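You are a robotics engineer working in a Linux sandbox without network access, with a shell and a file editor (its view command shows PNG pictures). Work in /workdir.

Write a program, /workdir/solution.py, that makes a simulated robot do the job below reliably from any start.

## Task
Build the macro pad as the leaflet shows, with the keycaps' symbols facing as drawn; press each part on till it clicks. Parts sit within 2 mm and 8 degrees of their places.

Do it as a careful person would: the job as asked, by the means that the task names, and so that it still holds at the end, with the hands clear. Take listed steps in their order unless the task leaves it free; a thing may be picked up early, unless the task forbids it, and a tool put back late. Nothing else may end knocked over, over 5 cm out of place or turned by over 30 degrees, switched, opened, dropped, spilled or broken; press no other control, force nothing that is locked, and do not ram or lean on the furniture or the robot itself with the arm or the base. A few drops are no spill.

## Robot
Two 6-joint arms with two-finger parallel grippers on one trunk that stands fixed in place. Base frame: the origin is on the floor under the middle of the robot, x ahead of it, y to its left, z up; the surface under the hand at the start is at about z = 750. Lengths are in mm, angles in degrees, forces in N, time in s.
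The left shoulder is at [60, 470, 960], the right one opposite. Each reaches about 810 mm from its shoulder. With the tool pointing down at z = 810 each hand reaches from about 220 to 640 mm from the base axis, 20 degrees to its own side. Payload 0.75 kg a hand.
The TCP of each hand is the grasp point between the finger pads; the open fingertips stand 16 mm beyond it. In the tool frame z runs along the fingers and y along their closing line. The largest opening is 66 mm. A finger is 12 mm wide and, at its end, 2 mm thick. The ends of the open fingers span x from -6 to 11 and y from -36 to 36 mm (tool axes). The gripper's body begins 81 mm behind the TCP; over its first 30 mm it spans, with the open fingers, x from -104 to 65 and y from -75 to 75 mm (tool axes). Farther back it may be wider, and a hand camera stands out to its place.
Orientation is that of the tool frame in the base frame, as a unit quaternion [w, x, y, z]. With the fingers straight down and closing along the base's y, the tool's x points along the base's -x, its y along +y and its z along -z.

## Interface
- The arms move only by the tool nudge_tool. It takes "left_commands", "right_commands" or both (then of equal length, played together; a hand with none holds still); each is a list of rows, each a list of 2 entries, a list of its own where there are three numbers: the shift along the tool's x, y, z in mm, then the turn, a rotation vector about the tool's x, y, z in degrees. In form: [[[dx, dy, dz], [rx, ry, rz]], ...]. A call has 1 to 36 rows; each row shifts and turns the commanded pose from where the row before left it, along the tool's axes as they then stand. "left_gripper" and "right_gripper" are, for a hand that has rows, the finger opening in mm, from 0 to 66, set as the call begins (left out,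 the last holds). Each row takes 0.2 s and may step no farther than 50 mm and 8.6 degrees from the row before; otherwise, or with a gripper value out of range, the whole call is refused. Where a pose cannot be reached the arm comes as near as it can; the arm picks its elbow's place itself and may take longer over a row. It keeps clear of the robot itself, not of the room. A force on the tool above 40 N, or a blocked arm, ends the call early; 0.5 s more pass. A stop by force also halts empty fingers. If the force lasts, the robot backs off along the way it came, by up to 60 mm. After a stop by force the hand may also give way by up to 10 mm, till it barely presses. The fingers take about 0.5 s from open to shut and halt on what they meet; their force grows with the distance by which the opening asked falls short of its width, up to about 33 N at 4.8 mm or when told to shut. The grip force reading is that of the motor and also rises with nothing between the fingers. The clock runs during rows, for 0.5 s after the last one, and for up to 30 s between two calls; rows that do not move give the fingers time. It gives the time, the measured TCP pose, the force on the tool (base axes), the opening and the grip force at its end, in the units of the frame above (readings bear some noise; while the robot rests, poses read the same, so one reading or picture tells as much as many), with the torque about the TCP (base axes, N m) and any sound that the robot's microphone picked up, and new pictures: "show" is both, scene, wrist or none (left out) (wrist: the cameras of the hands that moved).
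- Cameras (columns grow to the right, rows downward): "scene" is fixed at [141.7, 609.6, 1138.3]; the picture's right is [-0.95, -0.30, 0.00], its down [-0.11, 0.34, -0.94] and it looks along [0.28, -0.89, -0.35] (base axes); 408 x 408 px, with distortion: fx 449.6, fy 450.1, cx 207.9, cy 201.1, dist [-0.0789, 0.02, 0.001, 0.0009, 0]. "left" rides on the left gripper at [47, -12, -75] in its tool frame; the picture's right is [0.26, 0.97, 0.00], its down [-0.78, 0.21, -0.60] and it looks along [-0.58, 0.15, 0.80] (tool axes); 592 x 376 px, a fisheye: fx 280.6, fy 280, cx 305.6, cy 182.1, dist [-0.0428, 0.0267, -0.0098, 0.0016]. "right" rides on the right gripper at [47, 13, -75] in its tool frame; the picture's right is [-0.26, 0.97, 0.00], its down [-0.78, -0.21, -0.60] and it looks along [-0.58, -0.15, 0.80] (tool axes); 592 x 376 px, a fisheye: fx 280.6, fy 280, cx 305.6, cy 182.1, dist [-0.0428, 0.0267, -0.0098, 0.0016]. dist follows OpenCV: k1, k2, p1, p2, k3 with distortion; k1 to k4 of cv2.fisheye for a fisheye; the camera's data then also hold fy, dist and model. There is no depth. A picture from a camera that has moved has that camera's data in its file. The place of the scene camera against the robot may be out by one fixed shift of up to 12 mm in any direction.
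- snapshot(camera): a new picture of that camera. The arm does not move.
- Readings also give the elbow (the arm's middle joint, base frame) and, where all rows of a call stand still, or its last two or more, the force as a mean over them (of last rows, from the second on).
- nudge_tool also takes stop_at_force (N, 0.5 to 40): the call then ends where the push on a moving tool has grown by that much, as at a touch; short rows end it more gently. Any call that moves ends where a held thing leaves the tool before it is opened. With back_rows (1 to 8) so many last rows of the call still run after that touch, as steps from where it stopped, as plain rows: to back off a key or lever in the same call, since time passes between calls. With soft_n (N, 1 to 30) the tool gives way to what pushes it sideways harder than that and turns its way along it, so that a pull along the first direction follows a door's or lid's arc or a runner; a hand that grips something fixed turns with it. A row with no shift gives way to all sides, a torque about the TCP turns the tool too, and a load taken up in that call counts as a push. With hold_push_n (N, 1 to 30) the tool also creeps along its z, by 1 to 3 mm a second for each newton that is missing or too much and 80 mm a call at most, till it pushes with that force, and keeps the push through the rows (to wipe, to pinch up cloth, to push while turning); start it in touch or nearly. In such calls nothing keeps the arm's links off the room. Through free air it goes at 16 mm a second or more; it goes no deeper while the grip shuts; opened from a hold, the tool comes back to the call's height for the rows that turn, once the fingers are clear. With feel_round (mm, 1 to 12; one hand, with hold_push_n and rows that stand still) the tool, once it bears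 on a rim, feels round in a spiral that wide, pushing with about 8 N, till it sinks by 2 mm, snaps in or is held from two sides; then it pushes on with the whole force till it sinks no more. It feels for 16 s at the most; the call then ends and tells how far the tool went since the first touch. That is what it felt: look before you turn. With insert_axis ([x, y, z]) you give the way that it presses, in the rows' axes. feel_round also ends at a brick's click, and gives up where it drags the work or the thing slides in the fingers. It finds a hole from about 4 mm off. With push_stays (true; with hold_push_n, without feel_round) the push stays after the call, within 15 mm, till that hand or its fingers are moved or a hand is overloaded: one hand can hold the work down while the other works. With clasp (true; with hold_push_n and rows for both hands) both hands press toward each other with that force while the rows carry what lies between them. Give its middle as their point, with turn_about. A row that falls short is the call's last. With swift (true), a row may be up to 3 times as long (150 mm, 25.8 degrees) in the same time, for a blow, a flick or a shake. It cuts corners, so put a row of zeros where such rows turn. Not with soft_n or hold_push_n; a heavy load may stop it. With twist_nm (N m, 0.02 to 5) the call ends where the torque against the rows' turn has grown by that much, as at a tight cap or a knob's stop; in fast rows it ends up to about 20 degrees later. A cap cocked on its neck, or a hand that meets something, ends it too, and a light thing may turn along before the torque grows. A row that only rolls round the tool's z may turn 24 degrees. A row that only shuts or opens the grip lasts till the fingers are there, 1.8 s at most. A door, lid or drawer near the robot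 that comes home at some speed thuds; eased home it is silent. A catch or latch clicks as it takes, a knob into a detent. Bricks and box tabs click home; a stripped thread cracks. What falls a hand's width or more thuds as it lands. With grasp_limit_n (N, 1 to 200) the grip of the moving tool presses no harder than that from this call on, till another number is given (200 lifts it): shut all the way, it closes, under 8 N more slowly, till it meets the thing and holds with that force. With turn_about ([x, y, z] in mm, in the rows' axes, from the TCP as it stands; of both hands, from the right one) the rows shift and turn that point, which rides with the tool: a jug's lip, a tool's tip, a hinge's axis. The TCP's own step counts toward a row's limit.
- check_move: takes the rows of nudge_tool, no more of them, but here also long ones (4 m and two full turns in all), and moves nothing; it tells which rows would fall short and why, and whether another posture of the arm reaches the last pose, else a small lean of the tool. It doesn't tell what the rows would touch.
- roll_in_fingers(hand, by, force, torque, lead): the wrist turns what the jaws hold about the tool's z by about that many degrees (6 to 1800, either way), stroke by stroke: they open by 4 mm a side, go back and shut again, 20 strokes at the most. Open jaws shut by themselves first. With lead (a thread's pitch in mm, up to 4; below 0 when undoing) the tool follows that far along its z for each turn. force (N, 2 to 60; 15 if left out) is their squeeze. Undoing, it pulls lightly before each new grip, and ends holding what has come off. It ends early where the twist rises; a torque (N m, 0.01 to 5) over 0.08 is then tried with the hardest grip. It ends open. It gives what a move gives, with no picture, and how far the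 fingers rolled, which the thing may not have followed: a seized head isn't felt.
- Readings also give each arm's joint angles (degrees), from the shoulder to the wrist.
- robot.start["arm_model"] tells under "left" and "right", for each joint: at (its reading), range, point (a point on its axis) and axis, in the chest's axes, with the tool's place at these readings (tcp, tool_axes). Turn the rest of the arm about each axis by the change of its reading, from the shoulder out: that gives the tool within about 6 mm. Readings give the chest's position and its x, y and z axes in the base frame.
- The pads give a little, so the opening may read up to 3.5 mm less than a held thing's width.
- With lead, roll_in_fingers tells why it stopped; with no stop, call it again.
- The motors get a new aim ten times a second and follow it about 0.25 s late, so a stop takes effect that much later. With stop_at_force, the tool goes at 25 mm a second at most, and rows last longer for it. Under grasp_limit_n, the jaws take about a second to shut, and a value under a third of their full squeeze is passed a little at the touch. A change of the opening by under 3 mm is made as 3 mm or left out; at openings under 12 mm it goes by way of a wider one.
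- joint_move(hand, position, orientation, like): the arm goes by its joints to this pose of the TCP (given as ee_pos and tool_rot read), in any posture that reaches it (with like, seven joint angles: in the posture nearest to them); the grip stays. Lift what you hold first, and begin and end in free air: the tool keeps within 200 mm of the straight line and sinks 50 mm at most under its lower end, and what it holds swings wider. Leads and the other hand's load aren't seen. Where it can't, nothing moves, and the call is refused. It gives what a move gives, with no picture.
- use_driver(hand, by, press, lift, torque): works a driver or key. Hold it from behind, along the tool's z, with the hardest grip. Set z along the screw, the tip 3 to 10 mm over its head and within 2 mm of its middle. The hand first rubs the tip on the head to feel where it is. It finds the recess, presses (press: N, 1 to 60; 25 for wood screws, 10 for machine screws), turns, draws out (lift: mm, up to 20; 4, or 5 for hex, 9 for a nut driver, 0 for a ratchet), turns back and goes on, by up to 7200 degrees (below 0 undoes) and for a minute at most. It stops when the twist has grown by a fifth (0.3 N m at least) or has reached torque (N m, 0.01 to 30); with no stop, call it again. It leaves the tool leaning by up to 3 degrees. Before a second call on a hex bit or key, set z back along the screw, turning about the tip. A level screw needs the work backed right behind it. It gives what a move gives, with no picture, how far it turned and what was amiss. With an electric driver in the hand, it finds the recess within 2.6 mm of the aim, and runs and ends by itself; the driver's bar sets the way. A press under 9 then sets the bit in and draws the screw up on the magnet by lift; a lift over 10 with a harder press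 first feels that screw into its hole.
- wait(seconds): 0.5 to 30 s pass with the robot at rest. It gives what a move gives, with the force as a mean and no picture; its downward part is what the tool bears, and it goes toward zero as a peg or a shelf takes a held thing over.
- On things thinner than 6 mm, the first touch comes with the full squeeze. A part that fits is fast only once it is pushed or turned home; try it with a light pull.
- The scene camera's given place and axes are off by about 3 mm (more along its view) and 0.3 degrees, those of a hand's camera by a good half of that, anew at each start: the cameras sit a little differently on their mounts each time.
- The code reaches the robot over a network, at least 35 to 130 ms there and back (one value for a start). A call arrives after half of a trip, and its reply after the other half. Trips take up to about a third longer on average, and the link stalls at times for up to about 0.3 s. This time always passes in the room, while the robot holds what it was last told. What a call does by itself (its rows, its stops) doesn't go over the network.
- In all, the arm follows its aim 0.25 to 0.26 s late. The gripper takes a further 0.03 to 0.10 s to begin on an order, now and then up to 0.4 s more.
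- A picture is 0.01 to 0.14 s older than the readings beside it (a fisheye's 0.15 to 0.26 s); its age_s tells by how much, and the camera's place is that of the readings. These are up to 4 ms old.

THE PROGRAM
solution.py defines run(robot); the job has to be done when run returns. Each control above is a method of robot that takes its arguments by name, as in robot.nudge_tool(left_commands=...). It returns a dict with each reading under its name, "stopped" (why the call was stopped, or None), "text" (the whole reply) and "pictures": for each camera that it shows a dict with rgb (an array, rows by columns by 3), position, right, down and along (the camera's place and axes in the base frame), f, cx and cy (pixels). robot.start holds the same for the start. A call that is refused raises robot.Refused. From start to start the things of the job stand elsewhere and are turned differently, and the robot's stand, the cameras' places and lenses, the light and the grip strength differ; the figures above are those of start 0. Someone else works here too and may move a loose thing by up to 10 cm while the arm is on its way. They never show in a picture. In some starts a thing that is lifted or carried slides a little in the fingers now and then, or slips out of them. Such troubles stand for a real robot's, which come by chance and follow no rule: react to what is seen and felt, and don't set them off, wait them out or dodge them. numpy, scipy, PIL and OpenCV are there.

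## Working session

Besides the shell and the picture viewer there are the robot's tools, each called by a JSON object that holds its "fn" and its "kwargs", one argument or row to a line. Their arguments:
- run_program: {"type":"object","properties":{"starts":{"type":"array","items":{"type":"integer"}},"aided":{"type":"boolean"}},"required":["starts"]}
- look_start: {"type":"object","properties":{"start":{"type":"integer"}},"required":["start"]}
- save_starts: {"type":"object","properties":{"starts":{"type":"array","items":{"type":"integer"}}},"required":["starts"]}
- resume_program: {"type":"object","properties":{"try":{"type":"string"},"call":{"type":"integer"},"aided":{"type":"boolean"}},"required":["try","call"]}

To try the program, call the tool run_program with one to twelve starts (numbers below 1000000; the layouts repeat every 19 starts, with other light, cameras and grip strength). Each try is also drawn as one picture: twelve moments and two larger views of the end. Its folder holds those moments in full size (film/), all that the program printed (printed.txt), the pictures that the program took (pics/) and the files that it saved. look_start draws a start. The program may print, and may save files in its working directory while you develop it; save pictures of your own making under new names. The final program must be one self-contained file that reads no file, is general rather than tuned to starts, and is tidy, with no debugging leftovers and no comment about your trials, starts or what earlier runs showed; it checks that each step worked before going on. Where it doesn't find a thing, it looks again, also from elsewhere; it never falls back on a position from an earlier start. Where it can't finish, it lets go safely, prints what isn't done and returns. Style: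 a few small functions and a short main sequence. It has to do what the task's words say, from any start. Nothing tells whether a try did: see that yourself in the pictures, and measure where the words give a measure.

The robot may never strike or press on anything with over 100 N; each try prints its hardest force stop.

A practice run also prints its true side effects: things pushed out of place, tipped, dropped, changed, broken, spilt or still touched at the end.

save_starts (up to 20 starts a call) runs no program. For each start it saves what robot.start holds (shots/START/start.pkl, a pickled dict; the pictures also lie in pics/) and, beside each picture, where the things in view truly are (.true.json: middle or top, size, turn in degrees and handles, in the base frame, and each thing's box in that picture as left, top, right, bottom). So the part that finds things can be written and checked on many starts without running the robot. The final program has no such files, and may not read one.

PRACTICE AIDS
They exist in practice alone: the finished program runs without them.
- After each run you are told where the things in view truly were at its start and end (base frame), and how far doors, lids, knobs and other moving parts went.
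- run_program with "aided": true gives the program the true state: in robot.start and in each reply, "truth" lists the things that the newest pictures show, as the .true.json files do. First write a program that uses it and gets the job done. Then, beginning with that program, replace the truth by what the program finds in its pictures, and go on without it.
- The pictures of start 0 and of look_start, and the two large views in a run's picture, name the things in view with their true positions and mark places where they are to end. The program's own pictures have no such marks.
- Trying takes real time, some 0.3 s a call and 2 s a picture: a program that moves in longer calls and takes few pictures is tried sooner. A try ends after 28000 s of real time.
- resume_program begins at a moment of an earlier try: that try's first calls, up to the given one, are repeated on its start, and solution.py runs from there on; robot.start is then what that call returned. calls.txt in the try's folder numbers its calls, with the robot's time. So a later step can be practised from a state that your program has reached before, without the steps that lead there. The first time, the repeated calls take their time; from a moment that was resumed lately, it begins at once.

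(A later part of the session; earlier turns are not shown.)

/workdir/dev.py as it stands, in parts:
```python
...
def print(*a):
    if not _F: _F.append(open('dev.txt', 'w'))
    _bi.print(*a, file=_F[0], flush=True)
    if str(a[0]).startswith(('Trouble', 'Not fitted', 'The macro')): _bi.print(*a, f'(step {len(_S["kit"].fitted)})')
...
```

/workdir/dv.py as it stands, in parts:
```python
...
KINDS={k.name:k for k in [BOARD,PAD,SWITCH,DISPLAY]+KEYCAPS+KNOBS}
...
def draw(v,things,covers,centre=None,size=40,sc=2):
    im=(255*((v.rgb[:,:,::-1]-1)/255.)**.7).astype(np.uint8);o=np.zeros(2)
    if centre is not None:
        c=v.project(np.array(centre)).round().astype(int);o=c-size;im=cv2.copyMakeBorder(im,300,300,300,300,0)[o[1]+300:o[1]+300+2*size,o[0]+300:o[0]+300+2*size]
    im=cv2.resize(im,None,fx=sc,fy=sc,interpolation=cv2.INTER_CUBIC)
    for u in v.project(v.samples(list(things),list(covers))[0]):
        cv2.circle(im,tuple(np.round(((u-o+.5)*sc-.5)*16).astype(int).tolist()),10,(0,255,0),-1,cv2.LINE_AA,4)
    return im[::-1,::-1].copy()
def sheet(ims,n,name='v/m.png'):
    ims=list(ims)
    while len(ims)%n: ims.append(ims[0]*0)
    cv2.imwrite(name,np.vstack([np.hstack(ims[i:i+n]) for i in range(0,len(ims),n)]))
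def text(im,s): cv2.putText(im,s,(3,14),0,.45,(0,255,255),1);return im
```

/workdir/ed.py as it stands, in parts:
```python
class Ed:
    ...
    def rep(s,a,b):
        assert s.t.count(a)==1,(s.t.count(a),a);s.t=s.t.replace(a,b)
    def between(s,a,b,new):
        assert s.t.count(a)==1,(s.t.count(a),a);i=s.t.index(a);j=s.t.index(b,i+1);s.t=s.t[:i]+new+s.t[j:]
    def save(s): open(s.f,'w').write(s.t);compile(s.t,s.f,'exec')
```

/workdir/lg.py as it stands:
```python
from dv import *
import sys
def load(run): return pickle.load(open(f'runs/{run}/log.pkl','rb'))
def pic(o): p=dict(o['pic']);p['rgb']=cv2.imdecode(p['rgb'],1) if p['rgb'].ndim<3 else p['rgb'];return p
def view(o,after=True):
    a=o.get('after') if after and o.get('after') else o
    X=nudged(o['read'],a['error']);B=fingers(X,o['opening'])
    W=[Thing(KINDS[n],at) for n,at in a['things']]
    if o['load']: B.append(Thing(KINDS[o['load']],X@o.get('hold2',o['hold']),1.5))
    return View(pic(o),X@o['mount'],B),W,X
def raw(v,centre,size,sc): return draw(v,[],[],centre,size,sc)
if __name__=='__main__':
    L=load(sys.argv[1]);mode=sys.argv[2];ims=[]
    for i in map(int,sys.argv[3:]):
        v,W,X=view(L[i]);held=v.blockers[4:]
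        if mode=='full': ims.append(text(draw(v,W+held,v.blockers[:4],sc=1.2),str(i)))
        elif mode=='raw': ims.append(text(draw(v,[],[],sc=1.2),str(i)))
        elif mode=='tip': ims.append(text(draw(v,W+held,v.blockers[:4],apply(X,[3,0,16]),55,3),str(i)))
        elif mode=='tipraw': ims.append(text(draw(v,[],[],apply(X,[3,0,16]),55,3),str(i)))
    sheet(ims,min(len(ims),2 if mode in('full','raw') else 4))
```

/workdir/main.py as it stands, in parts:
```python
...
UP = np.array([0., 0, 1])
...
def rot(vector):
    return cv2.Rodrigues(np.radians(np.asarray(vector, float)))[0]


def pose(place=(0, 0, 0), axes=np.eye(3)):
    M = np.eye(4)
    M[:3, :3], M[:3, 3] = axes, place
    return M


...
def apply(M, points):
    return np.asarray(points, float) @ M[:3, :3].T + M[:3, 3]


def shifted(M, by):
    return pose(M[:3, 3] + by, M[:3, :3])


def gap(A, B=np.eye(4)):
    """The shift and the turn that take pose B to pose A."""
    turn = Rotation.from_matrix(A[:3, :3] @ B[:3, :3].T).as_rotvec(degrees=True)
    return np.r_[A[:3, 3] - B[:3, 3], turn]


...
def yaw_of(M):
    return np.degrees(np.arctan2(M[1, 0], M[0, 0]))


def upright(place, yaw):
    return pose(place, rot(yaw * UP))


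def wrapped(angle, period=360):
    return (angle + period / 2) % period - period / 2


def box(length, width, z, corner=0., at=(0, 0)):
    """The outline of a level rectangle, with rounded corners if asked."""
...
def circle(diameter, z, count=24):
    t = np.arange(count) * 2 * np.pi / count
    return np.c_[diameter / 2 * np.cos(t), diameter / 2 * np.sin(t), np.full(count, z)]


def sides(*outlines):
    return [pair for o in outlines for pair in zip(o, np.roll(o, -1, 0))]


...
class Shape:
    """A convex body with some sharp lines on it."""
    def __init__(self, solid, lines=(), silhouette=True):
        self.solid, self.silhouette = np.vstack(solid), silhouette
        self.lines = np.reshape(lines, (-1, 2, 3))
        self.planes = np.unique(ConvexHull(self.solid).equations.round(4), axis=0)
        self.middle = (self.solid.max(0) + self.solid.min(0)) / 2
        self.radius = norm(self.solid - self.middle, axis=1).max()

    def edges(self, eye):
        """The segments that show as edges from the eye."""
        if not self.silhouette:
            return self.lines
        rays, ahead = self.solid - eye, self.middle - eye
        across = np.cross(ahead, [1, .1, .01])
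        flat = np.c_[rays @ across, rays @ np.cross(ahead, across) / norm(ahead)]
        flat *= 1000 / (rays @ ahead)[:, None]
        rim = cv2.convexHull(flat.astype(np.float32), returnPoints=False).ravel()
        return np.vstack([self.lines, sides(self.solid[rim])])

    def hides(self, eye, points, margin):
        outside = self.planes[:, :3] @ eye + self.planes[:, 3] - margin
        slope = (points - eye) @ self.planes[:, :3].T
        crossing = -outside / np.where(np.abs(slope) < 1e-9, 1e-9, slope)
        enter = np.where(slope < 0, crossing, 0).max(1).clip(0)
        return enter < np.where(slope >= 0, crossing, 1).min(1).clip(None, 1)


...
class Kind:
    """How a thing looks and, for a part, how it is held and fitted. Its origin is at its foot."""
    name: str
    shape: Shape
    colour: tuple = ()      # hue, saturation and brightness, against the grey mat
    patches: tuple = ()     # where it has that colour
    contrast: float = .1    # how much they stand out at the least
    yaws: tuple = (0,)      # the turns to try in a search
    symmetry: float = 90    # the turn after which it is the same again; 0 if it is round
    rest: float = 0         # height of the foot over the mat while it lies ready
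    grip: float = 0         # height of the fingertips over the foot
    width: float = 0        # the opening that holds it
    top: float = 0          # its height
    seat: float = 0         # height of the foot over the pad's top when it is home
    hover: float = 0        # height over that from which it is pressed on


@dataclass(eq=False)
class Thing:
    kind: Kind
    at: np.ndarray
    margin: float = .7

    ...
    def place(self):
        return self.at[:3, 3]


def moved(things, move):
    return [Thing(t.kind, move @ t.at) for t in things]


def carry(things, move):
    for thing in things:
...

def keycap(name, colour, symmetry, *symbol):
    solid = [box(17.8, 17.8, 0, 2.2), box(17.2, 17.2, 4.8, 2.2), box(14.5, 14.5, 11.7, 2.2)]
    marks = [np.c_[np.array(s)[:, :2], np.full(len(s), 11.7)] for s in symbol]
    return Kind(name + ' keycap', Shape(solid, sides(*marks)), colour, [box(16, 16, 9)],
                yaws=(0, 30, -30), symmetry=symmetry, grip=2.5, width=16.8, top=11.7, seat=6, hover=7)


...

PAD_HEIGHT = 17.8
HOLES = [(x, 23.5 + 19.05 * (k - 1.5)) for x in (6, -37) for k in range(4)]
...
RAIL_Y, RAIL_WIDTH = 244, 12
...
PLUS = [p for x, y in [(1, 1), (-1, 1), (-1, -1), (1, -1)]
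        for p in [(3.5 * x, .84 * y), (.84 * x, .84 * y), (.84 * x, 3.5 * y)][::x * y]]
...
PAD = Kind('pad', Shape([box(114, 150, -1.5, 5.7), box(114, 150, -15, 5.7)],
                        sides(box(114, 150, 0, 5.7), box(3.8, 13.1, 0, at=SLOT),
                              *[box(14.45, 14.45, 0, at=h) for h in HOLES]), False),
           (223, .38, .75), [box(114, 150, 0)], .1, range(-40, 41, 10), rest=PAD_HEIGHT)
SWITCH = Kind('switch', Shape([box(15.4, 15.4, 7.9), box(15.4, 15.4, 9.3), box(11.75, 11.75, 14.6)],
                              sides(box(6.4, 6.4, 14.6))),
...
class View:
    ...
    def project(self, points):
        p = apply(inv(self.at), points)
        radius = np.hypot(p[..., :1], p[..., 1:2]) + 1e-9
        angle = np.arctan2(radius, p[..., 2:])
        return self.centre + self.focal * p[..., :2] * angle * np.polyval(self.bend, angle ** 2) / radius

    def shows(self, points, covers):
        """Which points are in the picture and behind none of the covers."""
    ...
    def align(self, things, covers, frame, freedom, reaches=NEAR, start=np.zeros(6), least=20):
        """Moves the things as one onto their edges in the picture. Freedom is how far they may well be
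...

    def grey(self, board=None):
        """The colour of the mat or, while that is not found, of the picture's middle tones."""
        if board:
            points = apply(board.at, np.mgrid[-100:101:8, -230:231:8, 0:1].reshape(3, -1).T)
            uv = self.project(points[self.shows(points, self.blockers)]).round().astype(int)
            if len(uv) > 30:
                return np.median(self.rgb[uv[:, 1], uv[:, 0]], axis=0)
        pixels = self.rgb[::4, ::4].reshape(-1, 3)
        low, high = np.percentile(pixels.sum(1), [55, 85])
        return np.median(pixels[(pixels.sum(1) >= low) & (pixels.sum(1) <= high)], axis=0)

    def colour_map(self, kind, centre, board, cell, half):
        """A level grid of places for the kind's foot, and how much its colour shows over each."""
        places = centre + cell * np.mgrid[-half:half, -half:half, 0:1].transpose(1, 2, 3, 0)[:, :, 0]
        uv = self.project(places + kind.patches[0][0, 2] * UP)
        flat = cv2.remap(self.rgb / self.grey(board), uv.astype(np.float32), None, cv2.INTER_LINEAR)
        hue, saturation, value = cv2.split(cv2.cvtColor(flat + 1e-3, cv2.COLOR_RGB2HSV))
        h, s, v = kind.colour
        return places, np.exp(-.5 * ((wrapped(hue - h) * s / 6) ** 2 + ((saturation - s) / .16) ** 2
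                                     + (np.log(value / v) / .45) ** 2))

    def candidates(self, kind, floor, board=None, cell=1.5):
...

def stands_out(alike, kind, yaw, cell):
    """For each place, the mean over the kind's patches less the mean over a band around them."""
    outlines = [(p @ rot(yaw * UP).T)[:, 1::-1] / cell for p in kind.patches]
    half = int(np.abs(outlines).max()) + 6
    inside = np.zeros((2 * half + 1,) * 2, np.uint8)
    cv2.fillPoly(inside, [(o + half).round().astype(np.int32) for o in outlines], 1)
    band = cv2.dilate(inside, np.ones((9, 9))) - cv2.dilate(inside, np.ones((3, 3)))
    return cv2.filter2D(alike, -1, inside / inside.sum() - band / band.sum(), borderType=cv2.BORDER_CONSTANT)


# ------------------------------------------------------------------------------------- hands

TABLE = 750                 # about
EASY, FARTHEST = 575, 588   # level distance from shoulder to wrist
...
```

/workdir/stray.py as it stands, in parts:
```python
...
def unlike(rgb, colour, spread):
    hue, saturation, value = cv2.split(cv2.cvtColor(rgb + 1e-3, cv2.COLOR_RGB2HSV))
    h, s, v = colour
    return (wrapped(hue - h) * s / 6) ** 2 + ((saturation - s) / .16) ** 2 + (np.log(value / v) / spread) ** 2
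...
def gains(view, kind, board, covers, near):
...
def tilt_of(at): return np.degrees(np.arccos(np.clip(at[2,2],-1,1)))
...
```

View /workdir/v/m.png

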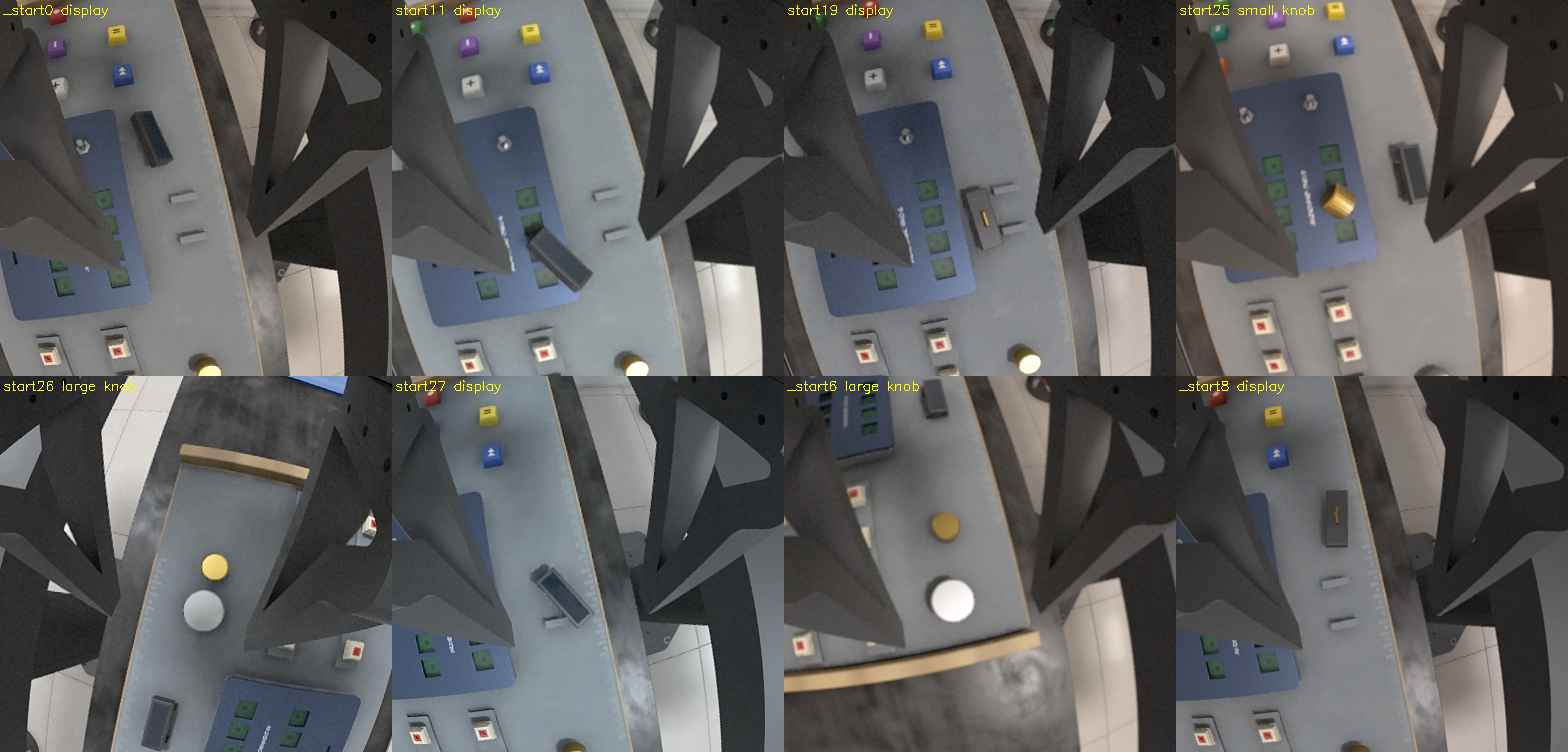

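```bash
cd /workdir; python - <<'E'
from lg import *
D=pickle.load(open('drops.pkl','rb'))
ims=[]
for o in D:
    if o['tag'].split()[0] in('turned',):
        v0,W,X0=view(o,False);v,W,X=view(o)
        d=v0.project(o['c'])-v.project(o['c'])
        print(o['id'],o['ok'],round(tilt:=np.degrees(np.arccos(-X[2,2]))),gap(X,X0).round(1),'px',d.round(),end=' | ' if len(ims)%2==0 else '\n')
        ims.append(text(draw(v,W,v.blockers,o['c'],75,1.2),o['id']+' '+str(o['ok'])))
sheet(ims[:48],8)
E
```

```text
0:16 True 39 [-2.   2.6 -0.7  0.3  0.7  0.3] px [-4.  6.] | 0:24 True 1 [-4.1  2.1 -1.6  0.2  0.   0.2] px [ 5. -7.]
0:31 True 21 [-4.4 -0.8 -4.2  0.2 -1.6 -0.6] px [ 3. -6.] | 0:38 True 37 [ 1.4  1.2 -1.8 -0.6  0.3 -0.2] px [-0. -0.]
0:47 True 38 [ 0.9 -1.   3.9  0.2  0.4  0.5] px [1. 3.] | 11:17 True 2 [ 6.5 -0.3  2.7 -1.4  0.1 -1. ] px [-11.  -2.]
11:24 True 21 [ 0.8 -0.9  2.1  0.5 -1.1 -0. ] px [-0.  5.] | 11:32 True 38 [-0.2  1.2  0.4  0.3 -0.3  0.3] px [ 1. -2.]
11:42 True 1 [-2.1 -5.9  0.7 -0.9  0.3 -0.8] px [ 7. 11.] | 11:50 True 1 [-1.5 -4.   0.5 -1.   0.3 -0.8] px [-6.  8.]
16:24 True 38 [-0.3  0.4 -0.5 -0.2 -0.3 -0.1] px [-0. -0.] | 16:31 True 1 [-2.6  1.1 -1.3  0.1  0.3  0.4] px [ 2. -5.]
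16:40 True 1 [-4.9 -1.3 -2.6  0.3 -0.6 -0.2] px [7. 0.] | 16:47 True 38 [ 7.1  0.9  3.9  0.2  1.2 -0.1] px [10.  4.]
18:24 False 19 [0. 0. 0. 0. 0. 0.] px [0. 0.] | 18:33 False 0 [0. 0. 0. 0. 0. 0.] px [0. 0.]
18:41 True 37 [ 1.2 -3.1  1.9  1.   2.2 -0.5] px [ 1. -2.] | 18:50 False 20 [0. 0. 0. 0. 0. 0.] px [0. 0.]
18:57 True 39 [-1.5 -1.1 -1.1  0.5 -0.8 -0. ] px [-0. -2.] | 19:16 True 22 [-1.6  1.3 -1.2  0.5  0.5  0.2] px [2. 3.]
19:23 True 37 [-6.8  1.  -4.5  0.3  1.   0.8] px [-19.  -8.] | 19:30 True 38 [-0.1  1.7 -2.4 -1.  -0.1 -0.3] px [ 1. -3.]
19:38 True 1 [-2.8 -0.7 -2.1  0.1 -1.  -0.3] px [ 2. -1.] | 19:47 True 1 [-2.9  1.7 -1.6  0.2  0.6  0.5] px [-6. -5.]
25:19 True 38 [-3.5  1.8 -0.9  0.6  1.7  0.8] px [-14.  -1.] | 25:27 True 1 [ 1.2 -0.5  0.5  0.1 -1.  -0.2] px [-4. -1.]
25:34 False 38 [0. 0. 0. 0. 0. 0.] px [0. 0.] | 25:41 True 38 [ 3.6  2.1  1.5  0.1  0.5 -0.2] px [-6. -1.]
25:48 True 37 [ 5.2 -2.9  0.7  0.1 -1.2 -0.3] px [-16.   2.] | 26:26 True 35 [-3.5  1.5 -0.1 -1.6  1.1  0.4] px [ 3. -8.]
26:34 True 19 [ 1.2  1.4 -0.9  0.9  0.8  0.4] px [5. 0.] | 26:41 True 20 [ 5.3 -1.3  3.3  0.1 -0.1  0.4] px [-5. 10.]
26:48 True 38 [ 0.5  0.8  0.8 -0.5 -0.4  0.3] px [2. 1.] | 26:55 True 0 [-2.7  1.1 -1.3 -0.2 -0.2  0.4] px [-1. -5.]
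27:28 True 2 [-0.3 -4.9 -0.7 -1.5 -0.8 -1.1] px [11. -6.] | 27:35 False 38 [0. 0. 0. 0. 0. 0.] px [0. 0.]
27:42 True 1 [-2.1 -4.4 -0.9 -1.2 -0.  -0.6] px [-5.  9.] | 27:49 True 1 [ 1.9  2.3  0.4 -1.   0.1 -0.7] px [1. 3.]
27:58 True 20 [-4.3 -4.6  0.9  0.9 -0.1 -0.4] px [-4. -7.] | 37:21 True 37 [ 2.1 -1.6  1.4  0.5  2.4 -0.3] px [ 2. -0.]
37:28 True 18 [ 1.3 -1.9  0.9 -0.2  1.6 -0.4] px [ 2. -2.] | 6:19 True 1 [-2.8  1.8 -0.4  0.2  0.8  0.7] px [5. 5.]
6:27 True 0 [-1.1  0.3 -0.6  0.1 -0.7 -0.1] px [1. 0.] | 6:35 True 2 [ 5.1 -0.1  0.9 -0.   1.2  0.5] px [-5.  5.]
6:42 True 37 [ 2.2 -2.2  1.8 -0.4 -0.9 -0.8] px [-7. -1.] | 6:49 True 2 [-0.3 -3.9 -0.7 -1.1  1.4 -0.9] px [10.  4.]
7:13 True 3 [-3.6  2.7 -1.2  0.6  2.5  1.2] px [-10.  -9.] | 7:22 True 38 [-3.   0.1 -3.8  0.1  2.7 -0.4] px [-14.   1.]
7:29 True 38 [ 1.9 -3.3  2.8  0.3 -0.7 -0. ] px [-6.  9.] | 7:37 True 21 [ 5.3 -2.1  4.1  1.  -0.3  0.1] px [-9.  8.]
7:44 True 21 [2.9 1.5 1.5 0.3 0.1 0.8] px [-4. -4.] | 8:19 True 37 [-0.  -0.2  4.3 -0.6  0.   0.2] px [2. 3.]
```

View /workdir/v/m.png

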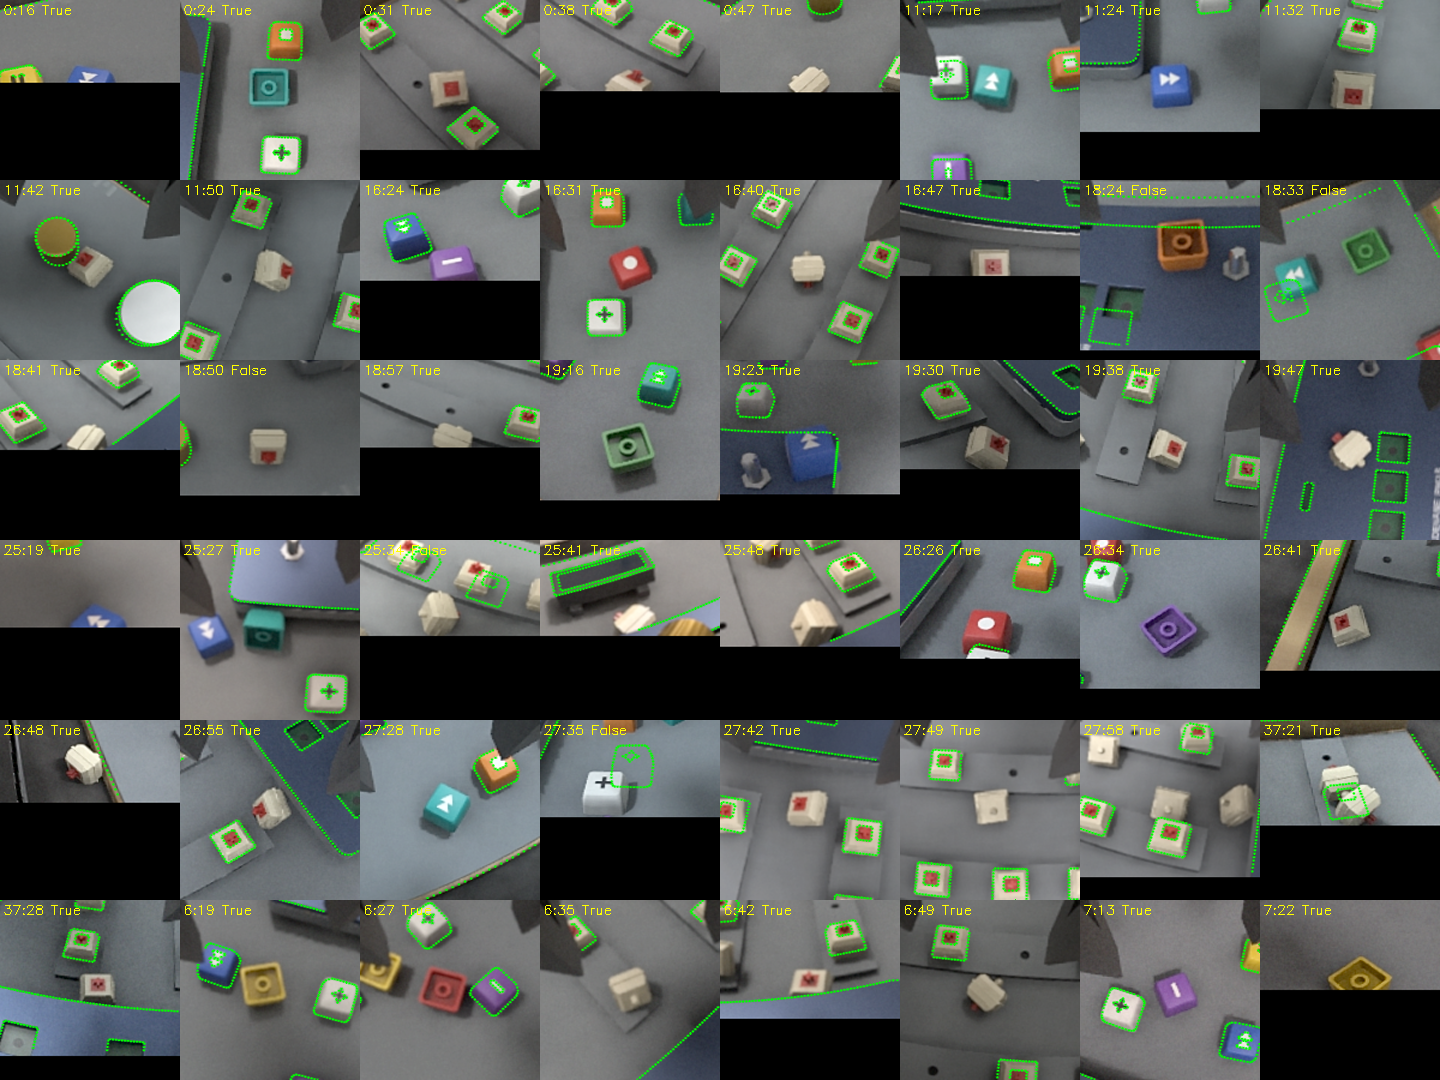

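```bash
cd /workdir; cat ed.py; cat > e50.py <<'E'
from ed import Ed
e=Ed('main.py')
# ---- geometry
e.rep('''def upright(place, yaw):''','''def tilt_of(M):
    return np.degrees(np.arccos(np.clip(M[2, 2], -1, 1)))


def upright(place, yaw):''')
e.rep('''        self.planes = np.unique(ConvexHull(self.solid).equations.round(4), axis=0)
        self.middle = (self.solid.max(0) + self.solid.min(0)) / 2
''','''        hull = ConvexHull(self.solid)
        self.planes, self.area = np.unique(hull.equations.round(4), axis=0), hull.area
        self.middle, self.size = (self.solid.max(0) + self.solid.min(0)) / 2, np.ptp(self.solid, axis=0)
''')
e.rep('''        return np.vstack([self.lines, sides(self.solid[rim])])
''','''        return np.vstack([self.lines[~self.hides(eye, self.lines.mean(1), -.3)], sides(self.solid[rim])])
''')
e.rep('''    hover: float = 0        # height over that from which it is pressed on
''','''    hover: float = 0        # height over that from which it is pressed on
    pieces: tuple = ()      # its bodies and flat marks from the foot up, each with its colour
    tilts: tuple = ()       # how it may come to lie after a fall, turned about its y; the least first

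    @property
    def corners(self):
        return np.vstack([points for points, _ in self.pieces])
''')
e.rep('''        return self.at[:3, 3]


def moved''','''        return self.at[:3, 3]

    @property
    def middle(self):
        return apply(self.at, self.kind.shape.middle)


def moved''')
e.between('def keycap(','PAD_HEIGHT = ','''WHITE, BLACK, CREAM, RED = (30, .02, 2.1), (30, .05, .45), (38, .2, 1.6), (5, .68, 1.2)
GOLD, SILVER = (39, .68, 1.5), (28, .03, 1.9)


def keycap(name, colour, ink, symmetry, *symbol):
    solid = [box(17.8, 17.8, 0, 2.2), box(17.2, 17.2, 4.8, 2.2), box(14.5, 14.5, 11.7, 2.2)]
    marks = [np.c_[np.array(s)[:, :2], np.full(len(s), 11.7)] for s in symbol]
    pieces = [(np.vstack(solid), (*colour[:2], .8 * colour[2]))] + [(mark, ink) for mark in marks]
    return Kind(name + ' keycap', Shape(solid, sides(*marks, box(15.2, 15.2, 0))), colour, [box(16, 16, 9)],
                yaws=(0, 30, -30), symmetry=symmetry, grip=2.5, width=16.8, top=11.7, seat=6, hover=7,
                pieces=pieces, tilts=(0, 103, 180))


def arrows(way):
    return [[(3.7, way * y), (-3.7, way * y), (0, way * (y - 4.17))] for y in (4.17, 0)]


def knob(name, colour, metal, diameter):
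    foot, top, hole = circle(diameter, 0, 32), circle(diameter, 15.7, 32), circle(6.5, 0, 16)
    return Kind(name + ' knob', Shape([foot, top], sides(top, hole)), colour, [top],
                symmetry=0, grip=4, width=diameter - .4, top=15.7, seat=2.2, hover=14,
                pieces=[(hole, BLACK), (np.vstack([foot, top]), metal)], tilts=(0, 90, 180))


''')
e.between("SWITCH = Kind(","STEPS = ",'''HOUSING = np.vstack([box(12.6, 12.6, 3.3), box(15.4, 15.4, 7.9), box(15.4, 15.4, 9.3), box(11.75, 11.75, 14.6)])
SWITCH = Kind('switch', Shape([HOUSING], sides(box(6.4, 6.4, 14.6))),
              (5, .68, 1.5), [box(6.4, 6.4, 15)], yaws=(0, 30, -30),
              rest=1, grip=10.4, width=13.2, top=18, seat=-7.9, hover=7.5,
              pieces=[(rod(3.6, 0, 3.3), CREAM), (HOUSING, CREAM), (box(6.4, 6.4, 14.6), RED), (rod(4, 14.6, 18), RED)],
              tilts=(32, 0, 60, 73, 105, 118, 138, 180))
KEYCAPS = [  # in the order of HOLES: the back row, then the front row, each from the right
    keycap('green', (114, .54, 1.2), WHITE, 360, [(3.3, 2.64), (-3.3, 2.64), (0, -4.23)]),
    keycap('yellow', (45, .74, 2.2), BLACK, 180, *[box(6.1, 1.84, 0, at=(0, y)) for y in (1.75, -1.75)]),
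    keycap('orange', (23, .77, 2.1), WHITE, 90, box(6.06, 6.06, 0)),
    keycap('red', (2, .75, 1.6), WHITE, 90, circle(6.64, 0, 16)),
    keycap('white', (29, .1, 2.2), BLACK, 90, PLUS),
    keycap('purple', (276, .51, 1.4), WHITE, 180, box(2.15, 7.54, 0)),
    keycap('blue', (227, .58, 1.6), WHITE, 360, *arrows(1)),
    keycap('teal', (173, .58, 1.4), WHITE, 360, *arrows(-1))]
CASE = np.vstack([box(15.8, 46, 6.3), box(15.8, 46, 16.3)])
DISPLAY = Kind('display', Shape([CASE], sides(box(11.6, 39.8, 16.3), box(16, 46, 16.3))),
               (218, .08, .45), [box(14.8, 45, 16.3)], yaws=range(-90, 90, 15),
               symmetry=180, grip=10, width=16.1, top=16.3, seat=-6.3, hover=9,
               pieces=[(np.vstack([box(2.5, 11, 0), box(2.5, 11, 6.3)]), GOLD), (CASE, BLACK)], tilts=(0, 40, 90, 180))
KNOBS = [knob('small', (39, .68, 1.9), GOLD, 19.2), knob('large', (28, .04, 2.3), SILVER, 29.2)]
''')
e.rep('''def sides(*outlines):''','''def rod(diameter, foot, top):
    return np.vstack([circle(diameter, foot, 8), circle(diameter, top, 8)])


def sides(*outlines):''')
# ---- vision
e.rep('''        hue, saturation, value = cv2.split(cv2.cvtColor(flat + 1e-3, cv2.COLOR_RGB2HSV))
        h, s, v = kind.colour
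        return places, np.exp(-.5 * ((wrapped(hue - h) * s / 6) ** 2 + ((saturation - s) / .16) ** 2
                                     + (np.log(value / v) / .45) ** 2))
''','''        return places, np.exp(-.5 * unlike(cv2.cvtColor(flat + 1e-3, cv2.COLOR_RGB2HSV), kind.colour, .45))
''')
e.rep('''def stands_out(''','''def unlike(hsv, colour, shading):
    """How far each pixel is from a colour whose brightness varies with the shading."""
    h, s, v = colour
    return ((wrapped(hsv[..., 0] - h) * s / 6) ** 2 + ((hsv[..., 1] - s) / .16) ** 2
            + (np.log(hsv[..., 2] / v) / shading) ** 2)


def stands_out(''')
e.rep('''

# ------------------------------------------------------------------------------------- hands''','''

class Search:
    """Looks in one picture for a part that may lie anyhow, by where its colours show."""
    BORDER = 200

    def __init__(self, view, kind, near, board, pad, others):
        self.view, self.kind, self.covers = view, kind, view.blockers + [pad] + others
        self.colours = list(dict.fromkeys(colour for _, colour in sorted(kind.pieces, key=lambda p: -np.ptp(p[0]))))
        hsv = cv2.cvtColor(cv2.GaussianBlur(view.rgb, (0, 0), .5) / view.grey(board, [pad], near), cv2.COLOR_RGB2HSV)
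        light = np.log(hsv[..., 2])
        ground = np.minimum((hsv[..., 1] / .07) ** 2 + (light / np.where(light > 0, .2, .45)) ** 2,
                            unlike(hsv, PAD.colour, .35)).clip(0, 4)
        body, mark = (ground - unlike(hsv, colour, .6).clip(0, 7) for colour in self.colours)
        self.gains = np.dstack([body, mark, -body.clip(0)]).astype(np.float32) / 4
        for thing in others:
            outline = view.project(apply(thing.at, thing.kind.shape.solid)).round().astype(np.int32)
            cv2.fillConvexPoly(self.gains, cv2.convexHull(outline), (0, 0, 0))
        self.gains = np.pad(self.gains, [[self.BORDER]] * 2 + [[0]])

    def sketch(self, at, corner, size):
        """Where a part at this pose would show its body, its marks, and a band round both."""
        labels = np.zeros((size, size), np.uint8)
        facing = apply(inv(at), self.view.at[:3, 3])[2] > self.kind.top / 2
        for points, colour in self.kind.pieces[::1 if facing else -1]:
            outline = (16 * (self.view.project(apply(at, points)) - corner)).astype(np.int32)
            outline = cv2.convexHull(outline) if np.ptp(points[:, 2]) else outline
            cv2.fillPoly(labels, [outline], 1 + self.colours.index(colour), shift=4)
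        band = cv2.dilate(labels.clip(0, 1), np.ones((7, 7))) - cv2.dilate(labels.clip(0, 1), np.ones((3, 3)))
        return np.dstack([labels == 1, labels == 2, band]).astype(np.float32)

    def slide(self, at, reach):
        """The best score of a part that is shifted over the board from this pose, and its pose there."""
        middle = apply(at, self.kind.shape.middle)
        uv, scale = self.view.project(middle), self.view.focal[0] / norm(middle - self.view.at[:3, 3])
        half, play = int(scale * (self.kind.shape.radius + 2)) + 4, int(scale * reach)
        x, y = (uv.round() - half - play + self.BORDER).astype(int)
        size = 2 * (half + play) + 1
        window = self.gains[max(y, 0):y + size, max(x, 0):x + size]
        if window.shape[:2] != (size, size):
            return 0, at
        scores = cv2.matchTemplate(window, self.sketch(at, uv.round() - half, 2 * half + 1), cv2.TM_CCORR)
        _, score, _, best = cv2.minMaxLoc(scores)
        pixels = self.view.project(middle + np.eye(3)[:2]) - uv
        shift = np.linalg.solve(pixels.T, np.subtract(best, play))
        return score / (scale ** 2 * self.kind.shape.area / 4), shifted(at, np.r_[shift, 0])

    def locate(self, place, floors):
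        """The part near this place, in the one of its resting poses that scores best, and that score."""
        turns = range(0, 360, 20)
        tries = [self.slide(resting(self.kind, rot(yaw * UP) @ rot([0, tilt, 0]), place, floor), 15)
                 for floor, tilt, yaw in itertools.product(floors, self.kind.tilts, turns)]
        best = 0, None
        for _, at in sorted(tries, key=lambda t: -t[0])[:24]:
            part = Thing(self.kind, at)
            match, move = self.view.align([part], self.covers, pose(part.middle), (3, 3, 2.5, 6, 6, 8))
            score = (self.slide(move @ at, 0)[0] + match) / 2
            best = (score, Thing(self.kind, move @ at)) if score > best[0] else best
        return best

    def spots(self, board, cell=2):
        """Places on and beside the board where a patch of the part's colours and size stands out."""
        grid = np.mgrid[-135:126:cell, -270:271:cell, 8:9].transpose(1, 2, 3, 0)[:, :, 0]
        places = apply(board.at, grid)
        uv = (self.view.project(places) + self.BORDER).astype(np.float32)
        alike = cv2.remap(self.gains[..., :2].max(2).clip(0), uv, None, cv2.INTER_LINEAR)
        alike *= self.view.shows(places.reshape(-1, 3), self.view.blockers).reshape(alike.shape)
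        alike *= np.abs(np.abs(grid[..., 1]) - RAIL_Y) > RAIL_WIDTH / 2 + 2
        size = np.median(self.kind.shape.size) / cell
        score = cv2.GaussianBlur(alike, (0, 0), size / 4) - cv2.GaussianBlur(alike, (0, 0), size)
        peaks = (score == cv2.dilate(score, np.ones((9, 9)))) & (score > .1)
        return list(zip(score[peaks], places[peaks]))


def resting(kind, axes, place, floor):
    """The pose of a part with these axes that has its middle over the place and touches the floor."""
    return pose(np.r_[(place - axes @ kind.shape.middle)[:2], floor - (kind.corners @ axes[2]).min()], axes)


# ------------------------------------------------------------------------------------- hands''')
e.between('    def grey(','        pixels = self.rgb[::4','''    def grey(self, board=None, covers=(), near=None):
        """The colour of the mat, near a place if given; while that is not found, of the picture's middle tones."""
        if board:
            points = apply(board.at, np.mgrid[-100:101:8, -230:231:8, 0:1].reshape(3, -1).T)
            points = points[self.shows(points, self.blockers + list(covers))]
            if near is not None:
                points = points[np.argsort(norm(points - near, axis=1))[:60]]
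            if len(points) > 30:
                return np.median(self.rgb[tuple(self.project(points).round().astype(int).T[::-1])], axis=0)
''')
e.save()
E
python e50.py
cat > t50.py <<'E'
from lg import *
D=pickle.load(open('drops.pkl','rb'));ims=[];t0=time.time();n=0
for o in D:
    if o['tag'].split()[0]!=sys.argv[1] or sys.argv[2] not in o['tag']: continue
    v,W,X=view(o);kind=KINDS[o['tag'].split(' ',1)[1]];t=o['t'];n+=1
    fl=W[0].place[2]-PAD_HEIGHT;z=t['centre'][2];floor=[fl+17.8,fl+27] if z>778 else [fl-8] if z<760 else [fl]
    S=Search(v,kind,o['c'],W[-1],W[0],W[1:-1]);s,p=S.locate(o['c'],floor);at=p.at
    bad=abs(tilt_of(at)-t['tilt'])>12 or (t['tilt']<5 and abs(wrapped(yaw_of(at)-90-t['yaw'],kind.symmetry))>10)
    print(o['id'],kind.name[:6],t['tilt'],t['yaw'],'->',round(tilt_of(at)),round(wrapped(yaw_of(at)-90)),(p.middle-o['c']).round(1),f'{s:.2f}','BAD'*int(bad),end=' | ' if n%2 else '\n')
    ims.append(text(draw(v,[p],v.blockers+W[:-1],o['c'],37,2),f"{o['id']} t{t['tilt']} {tilt_of(at):.0f}"))
print((time.time()-t0)/n);sheet(ims[:64],10)
E
python t50.py over ''
```

```text
class Ed:
    def __init__(s,f='main.py'): s.f=f;s.t=open(f).read()
    def rep(s,a,b):
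        assert s.t.count(a)==1,(s.t.count(a),a);s.t=s.t.replace(a,b)
    def between(s,a,b,new):
        assert s.t.count(a)==1,(s.t.count(a),a);i=s.t.index(a);j=s.t.index(b,i+1);s.t=s.t[:i]+new+s.t[j:]
    def save(s): open(s.f,'w').write(s.t);compile(s.t,s.f,'exec')
0:15 blue k 0 -36.0 -> 1 -36 [-0.4 -0.3 -1.5] 0.84  | 0:23 teal k 180 -87.0 -> 179 -87 [-0.1  0.3  3. ] 0.93 
0:30 switch 32 -122.0 -> 32 149 [ 0.1  0.3 -1.9] 0.97  | 0:37 switch 32 -89.0 -> 34 -92 [ 0.2 -0.3 -1. ] 0.95 
0:46 switch 105 -97.0 -> 108 84 [-0.5 -0.5  0.4] 0.91  | 11:16 teal k 0 -105.0 -> 3 -106 [ 1.8 -0.  -1.9] 0.86 
11:23 blue k 0 -88.0 -> 3 -87 [ 1.8 -0.5 -1.1] 0.84  | 11:31 switch 60 -81.0 -> 62 16 [-1.6 -0.2 -2.2] 0.88 
11:41 switch 32 180.0 -> 32 -180 [-0.9 -0.8 -1. ] 0.92  | 11:49 switch 60 -79.0 -> 60 100 [-2.   0.5 -0.8] 0.88 
16:23 purple 0 -11.0 -> 3 170 [ 1.6 -0.1 -2.6] 0.83  | 16:30 red ke 0 -67.0 -> 2 -157 [ 1.3 -0.5 -1.3] 0.86 
16:39 switch 105 -61.0 -> 106 39 [-0.9 -0.6  0.3] 0.84  | 16:46 switch 32 -80.0 -> 32 11 [-0.5 -0.7  0.4] 0.97 
18:23 orange 180 -81.0 -> 178 8 [-1.  -0.3  4. ] 0.80  | 18:32 green  180 93.0 -> 4 92 [-3.3 -2.3  0.8] 0.78 BAD
18:40 switch 105 110.0 -> 96 37 [-0.8  1.7 -0.1] 0.85  | 18:49 switch 73 -17.0 -> 84 42 [ 2.8  1.2 -0.6] 0.80 
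18:56 switch 105 -92.0 -> 112 -93 [ 3.7  0.4 -0.9] 0.86  | 19:15 green  180 126.0 -> 178 127 [ 0.2 -1.2  2.1] 0.79 
19:22 blue k 0 -71.0 -> 2 -73 [-0.9  0.6 -0.3] 0.86  | 19:29 switch 32 -130.0 -> 32 140 [-0.1  0.5 -0.4] 0.94 
19:37 switch 32 84.0 -> 33 -96 [-0.7  0.1 -0.5] 0.96  | 19:46 switch 73 -127.0 -> 72 -131 [-0.4  0.6 -1.4] 0.73 
25:18 blue k 0 -56.0 -> 2 -58 [-3.   1.1 -1.4] 0.81  | 25:26 teal k 110 -2.0 -> 105 0 [-2.6  0.7 -0. ] 0.60 
25:33 switch 105 34.0 -> 108 37 [ 0.2 -0.2 -0.2] 0.86  | 25:40 switch 77 32.0 -> 81 127 [1.  1.7 0.3] 0.83 
25:47 switch 118 -3.0 -> 119 85 [2.3 0.5 0.7] 0.88  | 26:25 red ke 0 -79.0 -> 3 10 [-1.6  0.1 -0.7] 0.83 
26:33 purple 180 52.0 -> 178 141 [-2.7 -0.2  3. ] 0.95  | 26:40 switch 32 -63.0 -> 32 25 [ 1.1  0.8 -1.2] 0.92 
26:47 switch 105 -86.0 -> 108 -87 [-0.2 -1.1  0.1] 0.79  | 26:54 switch 60 166.0 -> 61 -13 [-0.3 -0.   0.3] 0.91 
27:27 teal k 0 -55.0 -> 3 -55 [-2.  -0.7 -2.2] 0.89  | 27:34 purple 0 -59.0 -> 2 119 [-1.9 -0.2 -1.4] 0.85 
27:41 switch 32 -91.0 -> 34 -91 [ 1.2  0.  -0. ] 0.92  | 27:48 switch 141 -79.0 -> 138 97 [ 1.4 -0.8 -0.7] 0.96 
27:57 switch 133 -90.0 -> 135 89 [ 2.2  0.2 -1.5] 0.96  | 37:20 switch 105 123.0 -> 61 33 [ 3.4 -0.2 -2.9] 0.70 BAD
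37:27 switch 0 -81.0 -> 1 -82 [ 3.4 -0.2 -0.7] 0.86  | 6:18 yellow 180 119.0 -> 177 28 [-2.9  0.4  3.2] 0.77 
6:26 red ke 180 32.0 -> 113 -156 [-2.1 -0.   5.4] 0.71 BAD | 6:34 switch 118 72.0 -> 121 158 [-0.3 -0.8 -1.6] 0.96 
6:41 switch 0 -102.0 -> 5 -101 [ 0.5  0.  -1.7] 0.81  | 6:48 switch 105 -129.0 -> 109 53 [ 2.7 -0.7 -0.6] 0.91 
7:12 purple 0 -51.0 -> 2 127 [-3.6  0.8 -1.5] 0.83  | 7:21 yellow 180 104.0 -> 178 -167 [-3.9  0.8  3.8] 0.93 
7:28 switch 27 -96.0 -> 29 -93 [ 0.3 -1.2 -3.6] 0.92  | 7:36 switch 110 152.0 -> 111 65 [ 2.5  1.3 -0.8] 0.90 
7:43 switch 118 -86.0 -> 118 -86 [ 3.1 -0.   0. ] 0.87  | 8:18 red ke 180 97.0 -> 178 7 [-3.1  0.2  3.7] 0.88 
0.4335509309401879
```

View /workdir/v/m.png

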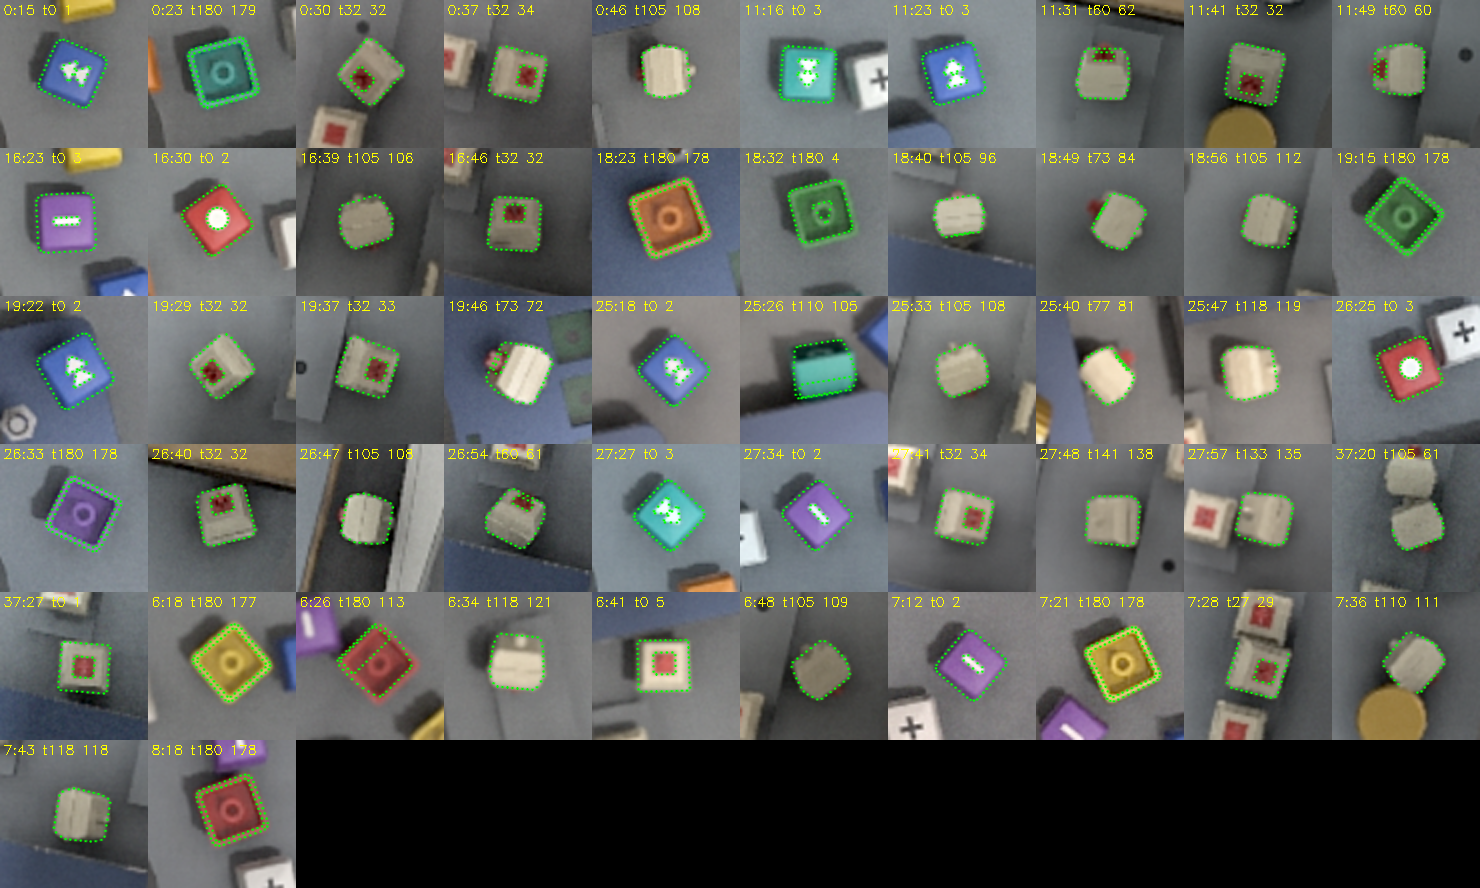

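```bash
cd /workdir; cat > t51.py <<'E'
from lg import *
D=pickle.load(open('drops.pkl','rb'));ims=[];prof=[]
for o in D:
    if o['tag'].split()[0] not in('over',) or 'keycap' not in o['tag'] or o['t']['tilt']<170: continue
    v,W,X=view(o);kind=KINDS[o['tag'].split(' ',1)[1]];t=o['t']
    fl=W[0].place[2]-PAD_HEIGHT+(17.8 if t['centre'][2]>778 else 0)
    k2=Kind('x',Shape([kind.shape.solid]))
    at=pose([*o['c'][:2],fl+11.7],rot((t['yaw'])*UP)@rot([0,180,0]))
    S=Search(v,kind,o['c'],W[-1],W[0],W[1:-1]);_,at=S.slide(at,8)
    g=np.mgrid[-12:12:.1,-12:12:.1,0:1].transpose(1,2,3,0)[:,:,0]
    im=cv2.remap(v.rgb,v.project(apply(at,g)).astype(np.float32),None,cv2.INTER_CUBIC)
    ims.append((255*(im[...,::-1].clip(0,255)/255)**.7).astype(np.uint8))
    T=cv2.remap(v.tones,v.project(apply(at,g)).astype(np.float32),None,cv2.INTER_LINEAR)
    a=norm(np.gradient(T,axis=0),axis=2)[:,80:160].mean(1)+norm(np.gradient(T,axis=1),axis=2)[80:160].mean(0)
    prof.append(a[120:]+a[120:0:-1])
    pk=[round(i*.1,1) for i in range(1,119) if prof[-1][i]==prof[-1][max(i-6,0):i+7].max()];print(o['id'],pk,[round(float(prof[-1][int(p*10)]),1) for p in pk])
sheet(ims,5)
E
python t51.py
```

```text
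0:23 [1.7, 3.4, 7.7, 9.2] [11.3, 10.0, 22.4, 29.2]
18:23 [2.2, 9.5] [11.0, 40.2]
18:32 [1.5, 3.7, 9.2] [9.4, 8.0, 19.3]
19:15 [2.3, 4.0, 8.5] [9.4, 7.9, 20.8]
26:33 [1.6, 3.5, 7.7, 9.2] [9.5, 9.1, 18.8, 21.5]
6:18 [1.6, 3.7, 7.6, 9.7] [9.5, 9.1, 18.3, 32.0]
6:26 [1.6, 3.7, 9.5] [6.1, 6.6, 24.7]
7:21 [1.8, 3.4, 9.4] [16.3, 13.9, 40.6]
8:18 [1.6, 3.4, 7.7, 9.4] [9.6, 8.3, 19.3, 31.6]
```

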